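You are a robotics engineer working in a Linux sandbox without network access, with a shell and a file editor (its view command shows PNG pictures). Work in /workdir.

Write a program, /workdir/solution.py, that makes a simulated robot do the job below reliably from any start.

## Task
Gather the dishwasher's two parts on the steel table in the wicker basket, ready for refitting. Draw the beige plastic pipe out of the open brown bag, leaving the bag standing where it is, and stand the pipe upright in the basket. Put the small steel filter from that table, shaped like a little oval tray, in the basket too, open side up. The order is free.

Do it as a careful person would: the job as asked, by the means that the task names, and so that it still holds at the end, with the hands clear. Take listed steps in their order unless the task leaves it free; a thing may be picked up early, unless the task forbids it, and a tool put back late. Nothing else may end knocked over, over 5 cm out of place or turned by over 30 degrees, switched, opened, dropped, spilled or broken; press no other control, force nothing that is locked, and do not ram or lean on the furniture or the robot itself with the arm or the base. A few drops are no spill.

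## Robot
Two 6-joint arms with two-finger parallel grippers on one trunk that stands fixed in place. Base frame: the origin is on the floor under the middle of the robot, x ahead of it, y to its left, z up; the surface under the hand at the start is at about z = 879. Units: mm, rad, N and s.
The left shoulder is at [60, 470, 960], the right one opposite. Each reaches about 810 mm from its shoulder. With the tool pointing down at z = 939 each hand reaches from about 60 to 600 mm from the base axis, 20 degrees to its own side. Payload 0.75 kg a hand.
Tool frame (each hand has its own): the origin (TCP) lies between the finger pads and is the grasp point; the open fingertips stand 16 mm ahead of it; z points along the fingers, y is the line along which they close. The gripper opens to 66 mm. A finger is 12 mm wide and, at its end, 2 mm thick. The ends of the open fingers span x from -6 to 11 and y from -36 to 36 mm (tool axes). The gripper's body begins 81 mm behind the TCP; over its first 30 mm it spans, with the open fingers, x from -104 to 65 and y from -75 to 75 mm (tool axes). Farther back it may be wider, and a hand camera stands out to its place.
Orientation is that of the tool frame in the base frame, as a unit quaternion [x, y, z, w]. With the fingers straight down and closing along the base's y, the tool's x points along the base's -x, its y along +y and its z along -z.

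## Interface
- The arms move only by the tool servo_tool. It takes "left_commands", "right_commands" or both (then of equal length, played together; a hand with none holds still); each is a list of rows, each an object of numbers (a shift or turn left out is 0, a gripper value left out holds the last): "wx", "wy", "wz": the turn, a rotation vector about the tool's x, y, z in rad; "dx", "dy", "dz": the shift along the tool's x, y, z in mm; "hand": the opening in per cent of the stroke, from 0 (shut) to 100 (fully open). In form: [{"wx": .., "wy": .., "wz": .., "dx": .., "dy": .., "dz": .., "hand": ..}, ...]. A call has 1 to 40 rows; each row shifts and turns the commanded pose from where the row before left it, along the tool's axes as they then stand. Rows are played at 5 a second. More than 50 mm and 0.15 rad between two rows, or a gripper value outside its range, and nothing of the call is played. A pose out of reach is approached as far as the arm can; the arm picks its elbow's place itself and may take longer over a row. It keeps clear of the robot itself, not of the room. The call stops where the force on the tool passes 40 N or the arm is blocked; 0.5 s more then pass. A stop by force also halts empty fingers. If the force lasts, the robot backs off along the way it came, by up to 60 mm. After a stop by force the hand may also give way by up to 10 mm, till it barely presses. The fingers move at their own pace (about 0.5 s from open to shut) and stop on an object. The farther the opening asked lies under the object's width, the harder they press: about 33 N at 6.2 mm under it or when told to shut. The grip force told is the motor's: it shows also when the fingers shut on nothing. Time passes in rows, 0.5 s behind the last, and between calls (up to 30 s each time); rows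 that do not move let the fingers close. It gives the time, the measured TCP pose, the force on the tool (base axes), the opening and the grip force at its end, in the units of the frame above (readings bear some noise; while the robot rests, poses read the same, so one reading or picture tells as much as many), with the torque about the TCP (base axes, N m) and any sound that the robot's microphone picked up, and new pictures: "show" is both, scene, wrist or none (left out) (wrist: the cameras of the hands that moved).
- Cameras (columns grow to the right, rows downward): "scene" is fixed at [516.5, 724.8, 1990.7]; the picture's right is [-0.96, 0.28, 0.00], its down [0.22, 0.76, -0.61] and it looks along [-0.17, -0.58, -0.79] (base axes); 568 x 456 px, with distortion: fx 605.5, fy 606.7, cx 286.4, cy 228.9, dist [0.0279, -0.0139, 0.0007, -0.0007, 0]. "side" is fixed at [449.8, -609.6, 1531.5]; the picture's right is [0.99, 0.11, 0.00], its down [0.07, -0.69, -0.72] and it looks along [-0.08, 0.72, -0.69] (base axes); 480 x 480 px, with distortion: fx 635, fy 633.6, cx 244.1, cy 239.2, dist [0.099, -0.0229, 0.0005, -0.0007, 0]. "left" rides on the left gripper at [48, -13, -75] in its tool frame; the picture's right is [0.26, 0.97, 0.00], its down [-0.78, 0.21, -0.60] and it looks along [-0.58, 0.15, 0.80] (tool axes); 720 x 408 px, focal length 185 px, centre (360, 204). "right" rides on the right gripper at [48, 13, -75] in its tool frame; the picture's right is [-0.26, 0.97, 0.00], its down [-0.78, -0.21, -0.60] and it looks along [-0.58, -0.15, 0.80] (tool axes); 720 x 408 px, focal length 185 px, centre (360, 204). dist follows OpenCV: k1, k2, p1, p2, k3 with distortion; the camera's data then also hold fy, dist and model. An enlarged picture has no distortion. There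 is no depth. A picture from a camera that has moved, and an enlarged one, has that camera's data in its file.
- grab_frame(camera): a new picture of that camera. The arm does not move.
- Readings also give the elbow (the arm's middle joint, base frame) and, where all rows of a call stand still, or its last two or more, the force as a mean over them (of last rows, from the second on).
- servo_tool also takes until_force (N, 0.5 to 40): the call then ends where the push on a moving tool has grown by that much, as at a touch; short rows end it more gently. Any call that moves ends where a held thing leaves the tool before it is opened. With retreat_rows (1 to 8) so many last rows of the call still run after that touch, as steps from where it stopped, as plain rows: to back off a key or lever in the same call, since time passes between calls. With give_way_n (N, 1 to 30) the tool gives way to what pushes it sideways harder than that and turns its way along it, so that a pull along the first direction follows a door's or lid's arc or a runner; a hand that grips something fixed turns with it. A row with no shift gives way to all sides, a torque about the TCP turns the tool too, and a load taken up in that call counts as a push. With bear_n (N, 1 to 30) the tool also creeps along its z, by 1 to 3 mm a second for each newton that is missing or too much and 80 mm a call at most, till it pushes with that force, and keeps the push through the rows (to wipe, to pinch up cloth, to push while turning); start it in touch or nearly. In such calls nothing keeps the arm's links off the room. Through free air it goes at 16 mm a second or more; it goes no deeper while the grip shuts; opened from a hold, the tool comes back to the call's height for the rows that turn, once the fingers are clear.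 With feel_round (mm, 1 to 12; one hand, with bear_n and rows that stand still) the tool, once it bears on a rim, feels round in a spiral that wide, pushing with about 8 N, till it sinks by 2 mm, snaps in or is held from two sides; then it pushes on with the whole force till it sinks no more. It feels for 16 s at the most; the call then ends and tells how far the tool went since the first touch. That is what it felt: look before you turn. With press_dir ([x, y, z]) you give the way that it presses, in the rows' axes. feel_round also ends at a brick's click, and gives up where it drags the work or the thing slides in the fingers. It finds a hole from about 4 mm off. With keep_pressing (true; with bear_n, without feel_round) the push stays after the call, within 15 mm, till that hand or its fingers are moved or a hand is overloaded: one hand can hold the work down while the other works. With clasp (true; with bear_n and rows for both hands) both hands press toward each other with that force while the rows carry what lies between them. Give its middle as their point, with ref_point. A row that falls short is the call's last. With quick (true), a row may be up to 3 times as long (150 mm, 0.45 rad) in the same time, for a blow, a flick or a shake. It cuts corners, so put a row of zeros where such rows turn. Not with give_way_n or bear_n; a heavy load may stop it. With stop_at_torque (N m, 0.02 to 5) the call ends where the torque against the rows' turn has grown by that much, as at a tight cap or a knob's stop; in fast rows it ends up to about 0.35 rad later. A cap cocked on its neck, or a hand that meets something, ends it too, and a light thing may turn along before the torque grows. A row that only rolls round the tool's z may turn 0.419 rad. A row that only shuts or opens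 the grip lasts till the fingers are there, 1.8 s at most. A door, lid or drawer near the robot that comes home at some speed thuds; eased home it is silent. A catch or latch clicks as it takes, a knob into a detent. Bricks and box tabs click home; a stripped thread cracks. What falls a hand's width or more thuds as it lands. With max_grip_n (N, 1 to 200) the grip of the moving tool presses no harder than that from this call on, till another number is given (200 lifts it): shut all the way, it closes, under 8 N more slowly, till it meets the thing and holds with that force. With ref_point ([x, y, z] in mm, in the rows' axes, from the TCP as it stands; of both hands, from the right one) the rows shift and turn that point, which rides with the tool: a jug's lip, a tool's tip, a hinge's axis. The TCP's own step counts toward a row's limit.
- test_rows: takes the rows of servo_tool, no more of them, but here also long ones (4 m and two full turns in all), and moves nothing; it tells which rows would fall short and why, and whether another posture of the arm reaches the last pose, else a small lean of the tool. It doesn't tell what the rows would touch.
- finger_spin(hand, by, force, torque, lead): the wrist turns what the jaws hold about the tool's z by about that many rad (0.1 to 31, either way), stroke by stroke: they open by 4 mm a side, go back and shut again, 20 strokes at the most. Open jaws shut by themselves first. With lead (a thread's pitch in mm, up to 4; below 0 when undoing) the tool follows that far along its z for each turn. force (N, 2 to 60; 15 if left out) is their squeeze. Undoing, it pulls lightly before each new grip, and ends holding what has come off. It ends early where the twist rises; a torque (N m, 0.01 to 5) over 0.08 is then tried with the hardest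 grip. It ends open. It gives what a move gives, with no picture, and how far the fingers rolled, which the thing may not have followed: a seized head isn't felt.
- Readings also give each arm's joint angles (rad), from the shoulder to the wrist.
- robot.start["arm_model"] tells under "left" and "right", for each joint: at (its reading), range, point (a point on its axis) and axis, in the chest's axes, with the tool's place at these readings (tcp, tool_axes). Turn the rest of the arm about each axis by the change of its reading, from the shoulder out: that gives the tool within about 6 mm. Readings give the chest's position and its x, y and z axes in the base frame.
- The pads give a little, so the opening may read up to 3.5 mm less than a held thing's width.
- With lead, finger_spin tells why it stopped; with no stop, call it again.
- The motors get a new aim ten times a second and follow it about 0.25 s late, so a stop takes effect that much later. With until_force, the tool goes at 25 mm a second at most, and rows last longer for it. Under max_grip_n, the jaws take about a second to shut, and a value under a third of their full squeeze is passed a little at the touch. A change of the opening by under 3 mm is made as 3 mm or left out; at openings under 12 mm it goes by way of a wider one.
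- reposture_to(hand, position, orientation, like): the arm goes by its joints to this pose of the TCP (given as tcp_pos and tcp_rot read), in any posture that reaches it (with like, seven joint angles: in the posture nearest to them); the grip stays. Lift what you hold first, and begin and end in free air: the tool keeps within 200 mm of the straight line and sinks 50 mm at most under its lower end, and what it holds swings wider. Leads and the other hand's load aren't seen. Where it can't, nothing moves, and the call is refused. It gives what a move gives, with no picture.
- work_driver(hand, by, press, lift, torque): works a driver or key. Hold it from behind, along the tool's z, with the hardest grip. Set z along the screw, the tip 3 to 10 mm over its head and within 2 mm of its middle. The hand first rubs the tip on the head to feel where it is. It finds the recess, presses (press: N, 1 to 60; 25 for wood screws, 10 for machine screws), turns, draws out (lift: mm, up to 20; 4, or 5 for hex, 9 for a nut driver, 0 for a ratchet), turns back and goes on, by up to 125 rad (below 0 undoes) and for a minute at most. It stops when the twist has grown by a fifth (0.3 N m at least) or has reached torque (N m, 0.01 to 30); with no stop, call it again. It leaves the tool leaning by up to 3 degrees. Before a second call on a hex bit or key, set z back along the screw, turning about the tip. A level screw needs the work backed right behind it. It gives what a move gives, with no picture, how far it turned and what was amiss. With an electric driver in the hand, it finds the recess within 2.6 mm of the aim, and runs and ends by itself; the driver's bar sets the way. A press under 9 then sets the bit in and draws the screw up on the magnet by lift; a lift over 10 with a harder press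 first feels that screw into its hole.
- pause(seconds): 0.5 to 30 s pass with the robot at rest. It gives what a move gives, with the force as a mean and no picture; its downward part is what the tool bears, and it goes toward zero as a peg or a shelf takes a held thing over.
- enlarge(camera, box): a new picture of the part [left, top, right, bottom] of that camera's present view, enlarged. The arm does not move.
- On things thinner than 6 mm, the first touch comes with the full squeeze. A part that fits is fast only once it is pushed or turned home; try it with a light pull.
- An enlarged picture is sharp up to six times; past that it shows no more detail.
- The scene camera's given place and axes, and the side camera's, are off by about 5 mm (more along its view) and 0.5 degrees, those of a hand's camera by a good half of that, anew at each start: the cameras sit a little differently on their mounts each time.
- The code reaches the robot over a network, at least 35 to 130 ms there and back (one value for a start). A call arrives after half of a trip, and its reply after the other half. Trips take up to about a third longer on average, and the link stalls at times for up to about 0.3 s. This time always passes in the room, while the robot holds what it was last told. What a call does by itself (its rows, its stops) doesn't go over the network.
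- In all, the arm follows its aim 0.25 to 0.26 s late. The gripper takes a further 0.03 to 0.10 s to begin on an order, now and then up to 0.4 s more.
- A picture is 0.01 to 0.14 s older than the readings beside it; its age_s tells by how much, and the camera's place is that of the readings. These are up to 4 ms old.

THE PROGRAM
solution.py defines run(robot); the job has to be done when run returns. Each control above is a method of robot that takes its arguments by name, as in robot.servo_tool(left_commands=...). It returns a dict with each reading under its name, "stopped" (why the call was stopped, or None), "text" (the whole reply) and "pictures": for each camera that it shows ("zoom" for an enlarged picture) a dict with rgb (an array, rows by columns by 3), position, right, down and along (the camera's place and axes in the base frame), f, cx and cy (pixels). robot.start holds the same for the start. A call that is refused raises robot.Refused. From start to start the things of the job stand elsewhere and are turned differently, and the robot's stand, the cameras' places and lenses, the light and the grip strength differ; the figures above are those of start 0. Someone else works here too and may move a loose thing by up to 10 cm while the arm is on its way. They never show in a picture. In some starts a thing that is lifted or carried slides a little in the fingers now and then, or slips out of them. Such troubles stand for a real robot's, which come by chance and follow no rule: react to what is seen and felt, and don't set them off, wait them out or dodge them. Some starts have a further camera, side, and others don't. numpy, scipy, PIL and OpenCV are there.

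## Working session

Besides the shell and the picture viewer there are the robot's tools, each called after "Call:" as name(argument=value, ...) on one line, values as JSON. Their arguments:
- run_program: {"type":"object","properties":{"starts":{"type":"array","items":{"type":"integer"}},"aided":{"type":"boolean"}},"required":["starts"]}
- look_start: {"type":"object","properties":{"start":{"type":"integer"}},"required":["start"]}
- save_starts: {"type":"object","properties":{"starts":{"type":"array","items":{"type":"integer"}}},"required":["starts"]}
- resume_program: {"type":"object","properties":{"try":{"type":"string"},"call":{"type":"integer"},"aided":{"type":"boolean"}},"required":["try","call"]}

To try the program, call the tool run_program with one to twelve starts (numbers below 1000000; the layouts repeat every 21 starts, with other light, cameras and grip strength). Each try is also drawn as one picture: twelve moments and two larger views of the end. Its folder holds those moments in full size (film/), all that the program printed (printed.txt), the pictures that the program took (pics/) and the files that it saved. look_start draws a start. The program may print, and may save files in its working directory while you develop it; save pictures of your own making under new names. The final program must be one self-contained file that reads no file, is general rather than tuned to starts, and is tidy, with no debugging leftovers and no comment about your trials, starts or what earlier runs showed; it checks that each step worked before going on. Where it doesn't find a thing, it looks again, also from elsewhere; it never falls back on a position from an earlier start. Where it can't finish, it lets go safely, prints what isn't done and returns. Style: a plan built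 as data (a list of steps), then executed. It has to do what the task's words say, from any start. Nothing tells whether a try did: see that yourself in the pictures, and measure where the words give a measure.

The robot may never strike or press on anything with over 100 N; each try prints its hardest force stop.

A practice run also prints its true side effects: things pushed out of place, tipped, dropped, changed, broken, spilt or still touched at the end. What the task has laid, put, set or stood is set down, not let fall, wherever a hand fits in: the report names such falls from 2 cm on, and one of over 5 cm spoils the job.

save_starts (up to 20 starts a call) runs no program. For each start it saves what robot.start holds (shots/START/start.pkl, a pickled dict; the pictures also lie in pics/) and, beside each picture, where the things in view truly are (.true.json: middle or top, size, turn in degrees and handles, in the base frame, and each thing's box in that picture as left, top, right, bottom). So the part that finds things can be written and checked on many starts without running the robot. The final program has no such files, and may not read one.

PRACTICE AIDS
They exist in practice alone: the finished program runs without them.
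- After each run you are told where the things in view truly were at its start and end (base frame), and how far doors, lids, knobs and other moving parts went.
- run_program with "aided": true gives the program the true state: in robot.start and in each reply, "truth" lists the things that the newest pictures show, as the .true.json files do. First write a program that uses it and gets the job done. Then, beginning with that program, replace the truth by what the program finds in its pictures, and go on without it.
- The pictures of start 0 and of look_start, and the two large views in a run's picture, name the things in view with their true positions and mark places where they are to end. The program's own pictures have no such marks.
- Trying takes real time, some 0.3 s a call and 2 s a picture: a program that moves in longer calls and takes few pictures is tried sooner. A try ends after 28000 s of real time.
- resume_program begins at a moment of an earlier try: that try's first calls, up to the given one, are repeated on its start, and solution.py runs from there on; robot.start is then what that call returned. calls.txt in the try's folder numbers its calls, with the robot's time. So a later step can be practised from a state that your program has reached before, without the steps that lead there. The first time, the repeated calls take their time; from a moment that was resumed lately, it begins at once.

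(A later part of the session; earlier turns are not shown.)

```bash
cd /workdir && cat src/c_room.py src/d_plan.py src/e_arm.py
```

```text
# ---------------------------------------------------------------- the shape of an arm

UPPER_ARM = np.array([60.0, 0.0, 300.0])
FOREARM, HAND_LENGTH, FULL_REACH, FULL_OPENING = 300.0, 200.0, 604.0, 66.0
JOINT_LOW = np.array([-3.05, -1.81, 0.04, -3.05, -1.83, -3.05])
JOINT_HIGH = np.array([3.05, 1.22, 3.10, 3.05, 2.19, 3.05])
LEVEL_TOOL = turn("Y", np.pi / 2)


def aim(heading, pitch, roll=0.0):
    """Tool orientation: pitch 0 is level, pi/2 is down; roll pi puts the camera on top."""
    return turn("ZYX", heading, pitch, roll) @ LEVEL_TOOL


def box_edges(xs, ys, zs, step=11.0):
    """Points along the edges of a box."""
    lines = [np.linspace(*ends, int((ends[1] - ends[0]) / step) + 2) for ends in (xs, ys, zs)]
    grid = np.stack(np.meshgrid(*lines), -1).reshape(-1, 3)
    return grid[sum(np.isin(grid[:, i], ends) for i, ends in enumerate((xs, ys, zs))) >= 2]


class Linkage:
    """Kinematics of one arm. `skew` turns the hand as the motors tell it into the hand as it truly points."""

    def __init__(self, hand):
        self.hand, self.side = hand, {"left": -1.0, "right": 1.0}[hand]
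        self.shoulder = np.array([60.0, -470.0 * self.side, 960.0])
        self.skew = np.eye(3)

    def bearing(self, pos):
        """Direction from the shoulder to a place."""
        out = pos - self.shoulder
        return np.arctan2(out[..., 1], out[..., 0])

    def chain(self, q):
        """The tool pose as the motors tell it, the wrist and the elbow, for six joint angles."""
        waist, shoulder, elbow, twist, bend, roll = np.moveaxis(q, -1, 0)
        joint = self.shoulder + turn("ZY", self.side * waist, shoulder) @ UPPER_ARM
        forearm = turn("ZY", self.side * waist, shoulder + elbow - np.pi / 2)
        rot = forearm @ turn("XYX", self.side * twist, bend, self.side * roll) @ LEVEL_TOOL
        wrist = joint + FOREARM * forearm[..., 0]
        return Pose(wrist + HAND_LENGTH * rot[..., 2], rot), wrist, joint

    def pose(self, q):
        told = self.chain(q)[0]
        return Pose(told.pos, self.skew @ told.rot)

    def solve(self, tool):
        """Joint angles (elbow up, wrist bent forward) and the reach left to spare."""
        rot, upper = self.skew.T @ tool.rot, np.linalg.norm(UPPER_ARM)
        wrist = tool.pos - HAND_LENGTH * rot[..., 2]
        waist, out = self.bearing(wrist), wrist - self.shoulder
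        reach, rise = np.linalg.norm(out, axis=-1), np.arctan2(out[..., 2], np.hypot(out[..., 0], out[..., 1]))
        span = np.clip(reach, 60.0, FULL_REACH + 1)
        above = np.arccos((upper**2 + span**2 - FOREARM**2) / (2 * upper * span))
        below = np.arccos((FOREARM**2 + span**2 - upper**2) / (2 * FOREARM * span))
        shoulder = np.arctan2(UPPER_ARM[2], UPPER_ARM[0]) - rise - above
        m = np.swapaxes(turn("ZY", waist, below - rise), -1, -2) @ rot @ LEVEL_TOOL.T
        q = [self.side * waist, shoulder, below - rise - shoulder + np.pi / 2,
             self.side * np.arctan2(m[..., 1, 0], -m[..., 2, 0]), np.arccos(np.clip(m[..., 0, 0], -1, 1)),
             self.side * np.arctan2(m[..., 0, 1], m[..., 0, 2])]
        return np.stack(q, -1), FULL_REACH - reach

    def folded(self, heading, radius=330.0, z=1090.0, pitch=0.7):
        """A posture with the hand straight ahead of the shoulder, above all that is on the table."""
        pos = vector(*(self.shoulder[:2] + radius * np.array([np.cos(heading), np.sin(heading)])), z)
        return self.solve(Pose(pos, self.skew @ aim(heading, pitch)))[0]

    def raised(self, tool, rise):
        """The pose that much higher, leaning outward as far as the reach demands."""
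        heading = self.bearing(tool.pos)
        poses = Pose(np.tile(tool.pos + rise * UP, (30, 1)), turn("ZYZ", heading, -0.025 * np.arange(30), -heading) @ tool.rot)
        spare = self.solve(poses)[1]
        index = np.minimum(spare, 2.0).argmax()
        return Pose(poses.pos[index], poses.rot[index])

    def ease(self, tool):
        """Margin, scaled like a clearance, from full stretch, joint limits and a straight wrist."""
        q, spare = self.solve(tool)
        to_limit = np.minimum(q - JOINT_LOW, JOINT_HIGH - q).min(-1)
        return soft_min(12 + 2.5 * spare, 100 * to_limit, 90 * (q[..., 4] - 0.12))

    @lru_cache
    def parts(self, opening):
        """The gripper in its tool frame, as convex sets of points: two fingers, then the body."""
        z = np.linspace(16, -80, 11)
        half, inner, outer = (np.interp(-z, [-16, 15, 42, 58, 80], size) for size in
                              ([6, 16, 26, 27, 21], [0, 2, 4, 6, 6], [2, 13, 25, 27, 28]))
        fingers = [np.vstack([vector(edge * half, side * (opening / 2 + face), z)
                              for edge in (-1, 1) for face in (inner, outer)]) for side in (-1, 1)]
        lens = 13 * self.side
        return fingers + [box_edges((-20, 20), (-76, 76), (-100, -72)),
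                          box_edges((-114, -62), (-22, 22), (-140, -98)),
                          box_edges((39, 61), (lens - 11, lens + 11), (-87, -65)),
                          box_edges((-34, 30), (-30, 30), (-230, -100), step=25.0)]

    def clearance(self, tool, opening, obstacles):
        """Least distance from the gripper and the forearm to the obstacles."""
        points = tool.carry(np.vstack(self.parts(opening)))
        _, wrist, elbow = self.chain(self.solve(tool)[0])
        forearm = elbow[..., None, :] + np.linspace(0, 1, 6)[:, None] * (wrist - elbow)[..., None, :]
        return np.min([np.minimum(shape.distance(pose, points).min(-1), shape.distance(pose, forearm).min(-1) - 35)
                       for shape, pose in obstacles], axis=0)


# ---------------------------------------------------------------- choosing grips and places
# A grip is the tool's pose in the frame of the thing that it holds.

PINCH_DEPTH, PINCH_OPENING, RELEASE_OPENING = 5.0, 33.0, 20.0
CAP_DEPTH, DRAW_OUT, STAND_OFF, PIPE_REACH = 11.0, BAG.height + 17.0, 65.0, 785.0


def filter_grip(quarter, side, pitch, bank=0.0):
    """The tool heads along a wall of the filter, with that wall between its fingers."""
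    across = (FILTER.length if quarter % 2 else FILTER.width) / 2 - 1.5
    heading = quarter * np.pi / 2
    return Pose(turn("Z", heading) @ [0.0, side * across, -PINCH_DEPTH], turn("ZX", heading, bank) @ aim(0.0, pitch))


def filter_placement(arm, basket, grip, x, y, swing, lean):
    """Pose of the held filter on the basket's floor, leaning a little if that helps the reach."""
    spot = in_basket(basket, FILTER, x, y)
    closing = np.arctan2(-grip.rot[..., 0, 1], grip.rot[..., 1, 1])
    return Pose(spot + UP * (np.abs(np.sin(lean)) * 38)[..., None], turn("ZYZ", arm.bearing(spot) + swing, -lean, -closing))


def placement_margin(arm, basket, grip, obstacles, x, y, swing, lean):
    """How safely the filter goes down there, and how much room it leaves where the other arm can stand the pipe."""
    pose = filter_placement(arm, basket, grip, x, y, swing, lean)
    tool = pose @ grip
    spots = in_basket(basket, FILTER, *np.mgrid[-80:81:16, -45:46:15].reshape(2, -1))
    good = np.minimum(wall_gap(basket, spots) - PIPE.corner,
                      2 * (PIPE_REACH - np.linalg.norm(spots - Linkage("right").shoulder + 140 * UP, axis=1)))
    room = np.minimum(good, FILTER.across(Pose(pose.pos[:, None], pose.rot), spots) - PIPE.corner).max(-1)
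    return soft_min(arm.ease(tool), arm.clearance(tool, RELEASE_OPENING, obstacles), room,
                    wall_gap(basket, pose.carry(FILTER.ring(16))).min(-1)) - 5 * (lean / 0.25)**2


def plan_filter_grip(arm, tray, basket, obstacles):
    """The grip that suits both taking the filter and putting it in the basket."""
    options = []
    for quarter in range(4):
        swing = wrapped(tray.yaw + quarter * np.pi / 2 - arm.bearing(tray.pos))
        for side in (-1, 1) if abs(swing) < 2.0 else ():
            def score(rows):
                pitch, bank = rows[:, :2].T
                tool = tray @ filter_grip(quarter, side, pitch, bank)
                take = soft_min(arm.ease(tool), arm.clearance(tool, PINCH_OPENING, obstacles) - 3, 100 * (pitch - 0.55))
                put = placement_margin(arm, basket, filter_grip(quarter, side, pitch), obstacles, *rows[:, 2:].T)
                return soft_min(take, put, 24) - 3 * (pitch - 1.35)**2 - 4 * (bank / 0.15)**2 - 3 * (quarter % 2) - swing**2
            row, value = maximise(score, [1.1, 0, 0, 0, 0, 0], [0.25, 0.08, 30, 15, 0.4, 0.1], rounds=12)
            options.append((value, quarter, side, *row[:2]))
    return filter_grip(*max(options)[1:])


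def plan_filter_place(arm, grip, basket, obstacles):
    """Pose in which to set the held filter down."""
    row, _ = max((maximise(lambda rows: placement_margin(arm, basket, grip, obstacles, *rows.T),
                           [x, 0, 0, 0], [25, 18, 0.5, 0.1]) for x in (-35, 35)), key=lambda option: option[1])
    return filter_placement(arm, basket, grip, *row)


def pipe_grip(pitch):
    """The tool holds the cap from the side, with its camera on top."""
    return Pose(-UP * CAP_DEPTH, aim(0.0, pitch, np.pi))


def at_pipe(arm, cap, swing, grip):
    """Tool pose for an upright pipe, heading by `swing` off the line from the shoulder."""
    return Pose(cap, turn("Z", arm.bearing(cap) + swing)) @ grip


def backed_off(tool, distance=STAND_OFF, rise=15.0):
    return tool.moved(-distance * tool.rot[..., 2] + rise * UP)


def pipe_margin(arm, tool, rise, obstacles, tight=0.0):
    """How safely the hand gets to this pose from the side and rises from it, its wrist twisted one way only."""
    poses = (tool, backed_off(tool), tool.moved(rise * UP))
    return soft_min(*map(arm.ease, poses), -100 * arm.solve(tool)[0][..., 3],
                    *(arm.clearance(pose, FULL_OPENING, obstacles) + allowance
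                      for pose, allowance in zip(poses, (tight, 0, 0))))


def standing_margin(arm, grip, basket, tray, obstacles, x, y, swing):
    """How safely the pipe goes down at this spot of the basket."""
    cap = in_basket(basket, PIPE, x, y)
    free = wall_gap(basket, cap) if tray is None else np.minimum(wall_gap(basket, cap), FILTER.across(tray, cap) - 4)
    tool = at_pipe(arm, cap, swing, grip)
    return soft_min(free - PIPE.corner, pipe_margin(arm, tool, BASKET.height + 25, obstacles), 30) - 2 * swing**2


def best_of_both_ends(score, centre, spread):
    """The best row, whose first number lies along the basket, searched for from both its ends."""
    return max((maximise(score, [x, *centre], [15, *spread], tries=72) for x in (-70, 70)),
               key=lambda option: option[1])[0]


def plan_pipe_take(arm, cap, basket, tray, obstacles):
    """Tool pose at the cap, at a pitch that also suits standing the pipe in the basket."""
    def score(rows):
        swing, pitch = rows[:, 3:].T
        take = pipe_margin(arm, at_pipe(arm, cap, swing, pipe_grip(pitch)), DRAW_OUT, obstacles, tight=10.0)
        put = standing_margin(arm, pipe_grip(pitch), basket, tray, obstacles, *rows[:, :3].T)
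        return soft_min(take - 2 * swing**2, put) - 4 * (pitch - 0.5)**2
    swing, pitch = best_of_both_ends(score, [0, -0.3, -0.3, 0.3], [25, 0.2, 0.2, 0.15])[3:]
    return at_pipe(arm, cap, swing, pipe_grip(pitch))


def plan_pipe_place(arm, grip, basket, tray, obstacles):
    """Tool pose at which the held pipe stands upright on the basket's floor."""
    x, y, swing = best_of_both_ends(lambda rows: standing_margin(arm, grip, basket, tray, obstacles, *rows.T),
                                    [0, -0.3], [25, 0.2])
    return at_pipe(arm, in_basket(basket, PIPE, x, y), swing, grip)


# ---------------------------------------------------------------- moving an arm

class Arm(Linkage):
    """Moves one arm along joint paths and makes up for its sag and friction."""

    def __init__(self, robot, hand, readings):
        super().__init__(hand)
        self.robot, self.readings = robot, readings
        self.goal = self.command = self.joints
        self.learned = np.zeros((2, 6))
        self.levelled = False
        self.load = self.taken_at = None

    @property
    def joints(self):
        return np.delete(self.readings[self.hand + "_joint angles"], 2)

    @property
    def tool(self):
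        return self.pose(self.joints)

    @property
    def opening(self):
        return self.readings[self.hand + "_width"]

    def lead(self, q, direction=0):
        """How far each joint's command must lead for the joint to arrive at q, moving that way."""
        tool, wrist, _ = self.chain(q)
        lever = np.hypot(*((tool.pos + wrist) / 2 - self.shoulder)[:2])
        down, up = self.learned + 1e-3 * np.array([[-3, -10 - 0.072 * lever, -18, -4, -8, -5], [3, -5, 5, 4, 4, 5]])
        return (up + down) / 2 + direction * (up - down) / 2

    def take_in(self, reply):
        """Note a reply; False if the arm did not get to where it was sent."""
        self.readings.update(reply)
        followed = not reply["stopped"] and "short" not in reply["text"]
        if not followed:
            self.goal, self.command = self.joints, self.joints + self.lead(self.joints)
        if self.load is not None and ("left the tool" in (reply["stopped"] or "") or self.opening < 0.6):
            self.load = None
            raise Setback(f"the load slipped out of the {self.hand} hand")
        return followed

    def play(self, commands, opening=None, **options):
        """Send joint commands as rows of the tool."""
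        rows = []
        for command in commands:
            step = self.chain(self.command)[0].inverse() @ self.chain(command)[0]
            count = int(max(np.linalg.norm(step.pos) / 40, Rotation.from_matrix(step.rot).magnitude() / 0.13)) + 1
            poses = self.chain(np.linspace(self.command, command, count + 1))[0]
            steps = Pose(poses.pos[:-1], poses.rot[:-1]).inverse() @ Pose(poses.pos[1:], poses.rot[1:])
            for values in np.c_[steps.pos, Rotation.from_matrix(steps.rot).as_rotvec()].tolist():
                rows.append(dict(zip(("dx", "dy", "dz", "wx", "wy", "wz"), values)))
            self.command = command
        if opening is not None:
            rows[0]["hand"] = 100.0 * opening / FULL_OPENING
        return all(self.take_in(self.robot.servo_tool(**{self.hand + "_commands": rows[first:first + 40]}, **options))
                   for first in range(0, len(rows), 40))

    def trace(self, path):
        """Follow a list of joint angles and come to rest at the last."""
        commands, last = [], self.joints
        for q in path:
            direction = np.sign(q - last) * (np.abs(q - last) > 0.0015)
            last = np.where(direction != 0, q, last)
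            if not commands:
                commands.append(self.joints + self.lead(q, direction))
            commands.append(q + self.lead(q, direction))
        self.goal = q
        if not self.play(commands + [commands[-1]] * 2 + [q + self.lead(q)]):
            return False
        miss = 0.7 * np.clip(q - self.joints, -0.015, 0.015)
        self.learned = 0.8 * self.learned + [miss * (direction < 0), miss * (direction > 0)]
        return True

    def line(self, target, step):
        """Joint angles along the straight line to a pose of the tool."""
        start = self.pose(self.goal)
        spin = Rotation.from_matrix(start.rot.T @ target.rot).as_rotvec()
        count = int(max(np.linalg.norm(target.pos - start.pos) / step, np.linalg.norm(spin) / 0.1)) + 1
        share = np.linspace(0, 1, count + 1)[1:, None]
        path, spare = self.solve(Pose(start.pos + share * (target.pos - start.pos),
                                      start.rot @ Rotation.from_rotvec(share * spin).as_matrix()))
        if spare[-1] < -6 or np.abs(np.diff(path, axis=0, prepend=self.goal[None])).max() > 1.5:
            raise Setback(f"a place is out of the {self.hand} arm's reach")
        return path

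    def move(self, target, step=25.0, within=8.0, arrivals=3):
        """Take the tool to a pose. Friction alone can set off a force stop, so go on while there is headway."""
        nearest, fruitless = np.inf, 0
        while fruitless < 4:
            arrivals -= self.trace(self.line(target, step))
            off = self.tool.inverse() @ target
            miss = max(np.linalg.norm(off.pos), 50 * Rotation.from_matrix(off.rot).magnitude())
            if miss < within or (miss < 12 and (arrivals <= 0 or fruitless >= 2)):
                return
            fruitless = 0 if miss < nearest - 2 else fruitless + 1
            nearest, step = min(nearest, miss), min(step, 8.0)
        raise Setback(f"the {self.hand} arm is held up")

    def swing(self, q):
        """Go by the joints to a posture in free air."""
        for attempt in range(6):
            command = q + self.lead(q)
            tool = self.chain(command)[0]
            try:
                reply = self.robot.reposture_to(
                    hand=self.hand, position=tool.pos.tolist(), like=np.insert(command, 2, 0.0).tolist(),
                    orientation=Rotation.from_matrix(tool.rot).as_quat().tolist())
                self.goal, self.command = q, command
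                arrived = self.take_in(reply)
            except self.robot.Refused:
                arrived = False
            if not arrived:
                count = int(np.abs(q - self.goal).max() / 0.04) + 1
                arrived = self.trace(np.linspace(self.goal, q, count + 1)[1:])
            if arrived and np.abs(self.joints - q).max() < 0.15:
                return
        raise Setback(f"the {self.hand} arm is held up")

    def set_fingers(self, opening, force=None):
        self.play([self.command] * 4, opening, **({"max_grip_n": force} if force else {}))
```

```bash
cd /workdir && cat src/f_vis.py
```

```text
# ---------------------------------------------------------------- reading a picture

def grey_balance(picture):
    """Log of red over blue for the grey things that fill most of a picture."""
    rgb = picture["rgb"].astype(np.float32)
    usable = (rgb.max(2) < 240) & (rgb.min(2) > 25)
    return float(np.median(np.log((rgb[..., 0] + 4) / (rgb[..., 2] + 4))[usable])) if usable.any() else 0.0


class View:
    """One picture, read at points of the room. Hidden points read as NaN."""

    def __init__(self, picture, grey, height_doubt=0.0):
        self.picture, self.height_doubt, self.cache = picture, height_doubt, {}
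        left, _, right = np.linalg.svd(np.c_[picture["right"], picture["down"], picture["along"]])
        self.camera = Pose(np.array(picture["position"], float), left @ right)
        red, green, blue = np.moveaxis(picture["rgb"].astype(np.float32), -1, 0)
        warmth, redness = (cv2.GaussianBlur(np.log((red + 4) / (other + 4)), (0, 0), 0.8) - share * grey
                           for other, share in ((blue, 1.0), (green, 0.4)))
        self.hidden = np.zeros(red.shape, np.uint8)
        self.channels = {"light": np.log((red + green + blue) / 3 + 12),
                         "glow": np.log(np.maximum(red - float(np.exp(grey)) * blue, 0) + 25),
                         "warm": np.clip((warmth - 0.2) / 0.3, 0, 1),
                         "tinted": np.clip((np.abs(warmth) - 0.25) / 0.2, 0, 1),
                         "yellow": np.clip((warmth - 3 * redness - 0.15) / 0.2, 0, 1) * (warmth > 0.6) * (green > 50)}

    def project(self, points):
        """Column and row of each point, counted from the middle of the first pixel."""
        lens = self.picture
        local = ((points - self.camera.pos) @ self.camera.rot).astype(np.float32)
        depth = np.maximum(local[..., 2], 1.0)
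        x, y = local[..., 0] / depth, local[..., 1] / depth
        if "dist" in lens:
            square = np.minimum(x * x + y * y, 1.0)
            stretch = 1 + square * (float(lens["dist"][0]) + square * float(lens["dist"][1]))
            x, y = x * stretch, y * stretch
        return (x * float(lens["f"]) + float(lens["cx"] - 0.5),
                y * float(lens.get("fy", lens["f"])) + float(lens["cy"] - 0.5))

    def rays(self, pixels):
        """Directions in which pixels of an undistorted picture look."""
        flat = (pixels + 0.5 - [self.picture["cx"], self.picture["cy"]]) / self.picture["f"]
        return vector(flat[..., 0], flat[..., 1], 1.0) @ self.camera.rot.T

    def scale(self, point):
        """Pixels to the millimetre on a level surface at a point."""
        sight = point - self.camera.pos
        slant = np.sqrt(max(abs(sight[2]) / np.linalg.norm(sight), 0.3))
        return self.picture["f"] * slant / max(sight @ self.camera.rot[:, 2], 0.6 * np.linalg.norm(sight), 40.0)

    def hide(self, points, margin=3.0):
        """Leave out what lies behind the convex hull of these points."""
        spread = (points[:, None] + margin * np.vstack([np.eye(3), -np.eye(3)])).reshape(-1, 3)
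        pixels = np.clip(np.stack(self.project(spread), -1), -2e4, 2e4)
        cv2.fillConvexPoly(self.hidden, cv2.convexHull(pixels.astype(np.int32)), 1)
        self.cache.clear()

    def layer(self, channel, blur, slope):
        """A blurred channel, or its gradient scaled so that every clear edge counts about 1."""
        blur = 1.4 ** max(0, round(np.log(blur) / np.log(1.4)))
        if (channel, blur, slope) not in self.cache:
            layer = cv2.GaussianBlur(self.channels[channel], (0, 0), 0.8 * blur)
            if slope:
                layer = 2.5 * blur * np.dstack(np.gradient(layer)[::-1])
                steep = np.linalg.norm(layer, axis=2)
                layer /= (0.5 * steep + 0.7 * np.sqrt(cv2.GaussianBlur(steep**2, (0, 0), 2.5 * blur)) + 0.05)[..., None]
            layer[self.hidden > 0] = np.nan
            self.cache[channel, blur, slope] = layer.astype(np.float32)
        return self.cache[channel, blur, slope]

    def read(self, channel, blur, columns, rows, slope=False):
        return cv2.remap(self.layer(channel, blur, slope), columns, rows, cv2.INTER_LINEAR, borderValue=(np.nan,) * 4)

    def patch(self, points, channel, blur):
        return self.read(channel, blur, *self.project(points))

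    def edge(self, curve, blur, **channels):
        """How well a curve lies on an edge in the best of the channels.

        A channel's value tells where it is higher: 1 left of the curve, -1 right of it, 0 either side.
        """
        columns, rows = self.project(curve)
        run_x, run_y = np.gradient(columns, axis=-1), np.gradient(rows, axis=-1)
        length, matches = np.hypot(run_x, run_y) + 1e-6, []
        for channel, side in channels.items():
            slope_x, slope_y = np.moveaxis(self.read(channel, blur, columns, rows, slope=True), -1, 0)
            across, along = slope_x * run_y - slope_y * run_x, np.abs(slope_x * run_x + slope_y * run_y)
            matches.append(np.maximum((side * across if side else np.abs(across)) - 0.7 * along, -0.3 * length))
        return np.max(matches, axis=0) / length


def room_skew(view, degrees):
    """Turn of up to so many degrees that brings the room's straight edges onto the base axes; None if unclear."""
    grey = cv2.cvtColor(view.picture["rgb"], cv2.COLOR_RGB2GRAY)
    found = cv2.createLineSegmentDetector(cv2.LSD_REFINE_STD, 0.8, 0.7, 1.0).detect(
        (255 * (grey / 255) ** 0.6).astype(np.uint8))[0]
    ends = np.zeros((0, 2, 2)) if found is None else found.reshape(-1, 2, 2)
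    lengths = np.linalg.norm(ends[:, 1] - ends[:, 0], axis=1)
    column, row = np.clip(ends.mean(1).astype(int), 0, np.array(grey.shape[::-1]) - 1).T
    usable = (lengths > 14) & (view.hidden[row, column] == 0)
    if usable.sum() < 15:
        return None
    rays = view.rays(ends[usable])
    normals, weights = unit(np.cross(rays[:, 0], rays[:, 1])), np.minimum(lengths[usable], 120)
    trials = Rotation.from_rotvec(np.radians(np.indices([2 * degrees + 1] * 3).reshape(3, -1).T - degrees)).as_matrix()
    skew = trials[(np.exp(-(np.abs(trials @ normals.T).min(1) / 0.014) ** 2) @ weights).argmax()]
    for tolerance in (0.015, 0.012, 0.008, 0.008, 0.006, 0.006):
        turned = normals @ skew.T
        nearest = np.eye(3)[np.abs(turned).argmin(1)]
        errors, slopes = (turned * nearest).sum(1), np.cross(turned, nearest)
        trust = weights * np.exp(-(errors / tolerance) ** 2 / 2)
        firmness = slopes.T @ (slopes * trust[:, None]) + 10 * np.eye(3)
        skew = Rotation.from_rotvec(np.linalg.solve(firmness, -slopes.T @ (trust * errors))).as_matrix() @ skew
    return skew if trust.sum() > 0.28 * weights.sum() and np.linalg.eigvalsh(firmness)[0] > 70 else None


# ---------------------------------------------------------------- what the things look like
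# A look lists weighted cues for a batch of poses. A perfect match of all of them adds up to about 1.

def weighted(weight, cues):
    return [(weight * share, cue) for share, cue in cues]


def tray_look(mouth, flange, count):
    """The look of a steel tray: a light flange round walls that are mostly darker, all of it grey."""
    lines = mouth.ring(count, depth=1.0), flange.ring(count, depth=1.0), mouth.ring(10, 6.0)

    def look(view, pose, blur):
        inner, outer, inside = map(pose.carry, lines)
        return [(0.3, view.edge(inner, blur, light=-1)), (0.3, view.edge(inner, blur, light=0)),
                (0.4, view.edge(outer, blur, light=0, glow=-1)), (-0.6, view.patch(inside, "tinted", blur))]
    return look


filter_look = tray_look(Shape(89.0, 64.0, 24.0), Shape(101.0, 76.0, 21.0), 32)
pan_look = tray_look(Shape(298.5, 149.5, 24.0), Shape(326.0, 177.0, 20.0), 48)
BASKET_LINES = BASKET.ring(48, -0.7, 2.5), BASKET.ring(48, 7.5, 2.5), BASKET.ring(24, 4.0), BASKET.ring(10, 30.0, 55.0)
BAG_SIDES = np.vstack([BAG.ring(14, 1.0, depth) for depth in (25.0, 50.0, 75.0)])
BAG_NORMALS = np.tile(unit(BAG.ring(14, 1.0) - BAG.ring(14, 3.0)), (3, 1))
BAG_PRINT = vector(*np.meshgrid([-24, -8, 8, 24], [-1, 1], [-50, -62, -74])).reshape(-1, 3) * [1, BAG.width / 2, 1]
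BAG_MOUTH = BAG.ring(10, 14.0)


def basket_look(view, pose, blur):
    """A glowing band of a rim round a warm floor."""
    outer, inner, rim, floor = map(pose.carry, BASKET_LINES)
    return [(0.55, view.edge(outer, blur, glow=1)), (0.25, view.edge(inner, blur, glow=-1, light=-1)),
            (0.15, view.patch(rim, "warm", blur)), (0.1, view.patch(floor, "warm", blur))]


def arc(view, pose, radius, depth, angles):
    """Points on a circle round the pipe's axis; angles count from the side that faces the camera."""
    axis = pose.rot[:, None, :, 2]
    right = unit(np.cross(axis, view.camera.pos - pose.pos[:, None]))
    angles = np.asarray(angles)[..., None]
    return (pose.pos[:, None] - np.asarray(depth)[..., None] * axis
            + radius * (np.cos(angles) * np.cross(right, axis) + np.sin(angles) * right))


def flanks(view, pose, radius, depths):
    """The two lines that bound a round part of the pipe as the camera sees it."""
    away = np.linalg.norm(np.cross(pose.rot[:, :, 2], view.camera.pos - pose.pos), axis=-1, keepdims=True)
    angle = np.arccos(radius / np.maximum(away, 1.05 * radius))
    return arc(view, pose, radius, depths[::-1], angle), arc(view, pose, radius, depths, -angle)


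def cap_look(view, pose, blur):
    """The pipe's cap: a light disc over a shaded side."""
    return [(0.4, view.edge(arc(view, pose, 20, 0, np.linspace(-1.3, 1.3, 10)), blur, light=1)),
            (0.4, view.edge(arc(view, pose, 20, 0, np.linspace(1.6, 4.7, 10)), blur, light=0)),
            *((0.1, view.edge(line, blur, light=0)) for line in flanks(view, pose, 20, np.linspace(3, 18, 4))),
            (-0.5, view.patch(arc(view, pose, 10, 0, np.arange(6.0)), "tinted", blur))]


def pipe_look(view, pose, blur):
    """The whole pipe: cap, shaft and the black ring near its foot."""
    return (weighted(0.4, cap_look(view, pose, blur))
            + [(0.22, view.edge(line, blur, light=0, glow=-1)) for line in flanks(view, pose, 17, np.linspace(30, 155, 14))]
            + [(0.16, view.edge(arc(view, pose, 19.5, 161, np.linspace(-1.3, 1.3, 10)), blur, light=1))])


def bag_look(view, pose, blur):
    """Brown sides with yellow print under a pale mouth, from which the cap may stand out."""
    sides, back = pose.carry(BAG_SIDES), np.swapaxes(pose.rot, -1, -2)
    facing = np.maximum((BAG_NORMALS @ back * unit(view.camera.pos - sides)).sum(-1), 0)
    across = (sides[:, :14] * np.cross(UP, view.camera.pos - pose.pos)[:, None]).sum(-1)
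    right, left = (np.take_along_axis(sides, index[:, None, None], 1) for index in (across.argmax(1), across.argmin(1)))
    rise = UP * np.linspace(-100, 10, 8)[:, None]
    text = pose.carry(BAG_PRINT)
    readable = ((BAG_PRINT * [0, 1, 0]) @ back * (view.camera.pos - text)).sum(-1) > 0
    return [(0.25, view.patch(sides, "warm", blur) * facing / (facing.mean(-1, keepdims=True) + 0.01)),
            (0.15, view.edge(right + rise, blur, warm=1)), (0.15, view.edge(left + rise[::-1], blur, warm=1)),
            (0.2, 2 * readable * np.minimum(3 * view.patch(text, "yellow", max(blur, 5 * view.scale(pose.pos.mean(0)))), 1)),
            (-0.3, view.patch(pose.carry(BAG_MOUTH), "warm", blur)),
            *weighted(0.25, cap_look(view, pose.moved(PIPE_OVER_BAG * UP), blur))]


# ---------------------------------------------------------------- finding things

@dataclass
class Sighting:
    """A pose, its score, and the share of the thing that is in view there."""
    pose: Pose
    score: float
    share: float

    @property
    def match(self):
        """The score of what is in view."""
        return self.score / max(self.share, 0.15)

    @property
    def trust(self):
        """The score, with some allowance for what is hidden."""
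        return self.score / np.sqrt(max(self.share, 0.15))


def rate(view, look, poses, blur):
    return sum(weight * np.nan_to_num(cue).mean(-1) for weight, cue in look(view, poses, blur))


def nudged(pose, rows):
    """The pose shifted and turned about its origin by rows of x, y, z and a rotation vector."""
    return Pose(pose.pos + rows[..., :3], Rotation.from_rotvec(rows[..., 3:]).as_matrix() @ pose.rot)


def fit(view, look, guess, spread, blurs, tries=120, rounds=6):
    """The best match within about `spread` of a guess, sharpening through blurs given in mm."""
    spread, row = np.array(spread, float), np.zeros(6)
    for stage, blur in enumerate(np.array(blurs) * view.scale(guess.pos)):
        def score(rows):
            return rate(view, look, nudged(guess, rows), blur) - 0.004 * np.square(rows / (spread + 1e-6)).sum(-1)
        row = maximise(score, row, spread * 0.55**stage, tries, rounds)[0]
    cues = look(view, nudged(guess, row[None]), blur)
    return Sighting(nudged(guess, row), sum(weight * np.nan_to_num(cue).mean() for weight, cue in cues),
                    np.average([np.isfinite(cue).mean() for _, cue in cues], weights=[max(cue[0], 0) for cue in cues]))


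def search(view, look, xs, ys, z, step, rotations, turn_spread, allowed=None, keep=5):
    """The best match over a grid of places and orientations."""
    spots = vector(*np.mgrid[xs[0]:xs[1] + 1:step, ys[0]:ys[1] + 1:step].reshape(2, -1), z)
    spots = spots[allowed(spots)] if allowed and allowed(spots).any() else spots
    blur = 0.55 * step * view.scale(spots.mean(0))
    scores = np.array([rate(view, look, Pose(spots, rot[None]), blur) for rot in rotations])
    best, found = scores.max(0), []
    for _ in range(keep):
        index = best.argmax()
        found.append(fit(view, look, Pose(spots[index], rotations[scores[:, index].argmax()]),
                         [0.7 * step, 0.7 * step, view.height_doubt, 0, 0, turn_spread],
                         [0.4 * step, 0.15 * step], 60, 5))
        best[np.linalg.norm(spots - spots[index], axis=1) < 3 * step] = -np.inf
    return max(found, key=lambda seen: seen.trust)


@dataclass(frozen=True)
class Thing:
    """How to find a thing: the grid to search on, and the trust from which a sighting is sure."""
    name: str
    shape: Shape
    look: Callable
    step: float
    yaws: int
    sure: float

    def find(self, view, allowed=None):
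        """Search the whole table."""
        return search(view, self.look, WORK_X, (WORK_Y[0], WORK_Y[1] + self.shape.width / 2),
                      TABLE + self.shape.height, self.step,
                      turn("Z", np.arange(self.yaws) * np.pi / self.yaws), 2.0 / self.yaws, allowed)

    def near(self, view, guess, reach):
        """Search round a guess, keeping its orientation."""
        (x, y, z), step = guess.pos, self.step / 1.5
        reach = step * np.ceil(reach / step)
        rough = search(view, self.look, (x - reach, x + reach), (y - reach, y + reach), z, step,
                       guess.rot[None], 0.5 / self.yaws, keep=3)
        return self.track(view, rough.pose, 3.0)

    def track(self, view, guess, slack=5.0, tilt=0.0):
        """Refine a guess that is good to about `slack` mm."""
        return fit(view, self.look, guess, [slack, slack, min(view.height_doubt, slack), tilt, tilt,
                                            slack / self.shape.length], [0.8 * slack, 0.4 * slack, 0.7])


THE_BASKET = Thing("basket", BASKET, basket_look, 12.0, 18, 0.6)
THE_BAG = Thing("bag", BAG, bag_look, 8.0, 6, 0.5)
THE_FILTER = Thing("filter", FILTER, filter_look, 6.0, 10, 0.62)
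THE_PAN = Thing("pan", PAN, pan_look, 12.0, 18, 0.42)
THE_CAP = Thing("pipe", PIPE, cap_look, 5.0, 1, 0.62)
THE_PIPE = Thing("pipe", PIPE, pipe_look, 5.0, 1, 0.45)
```

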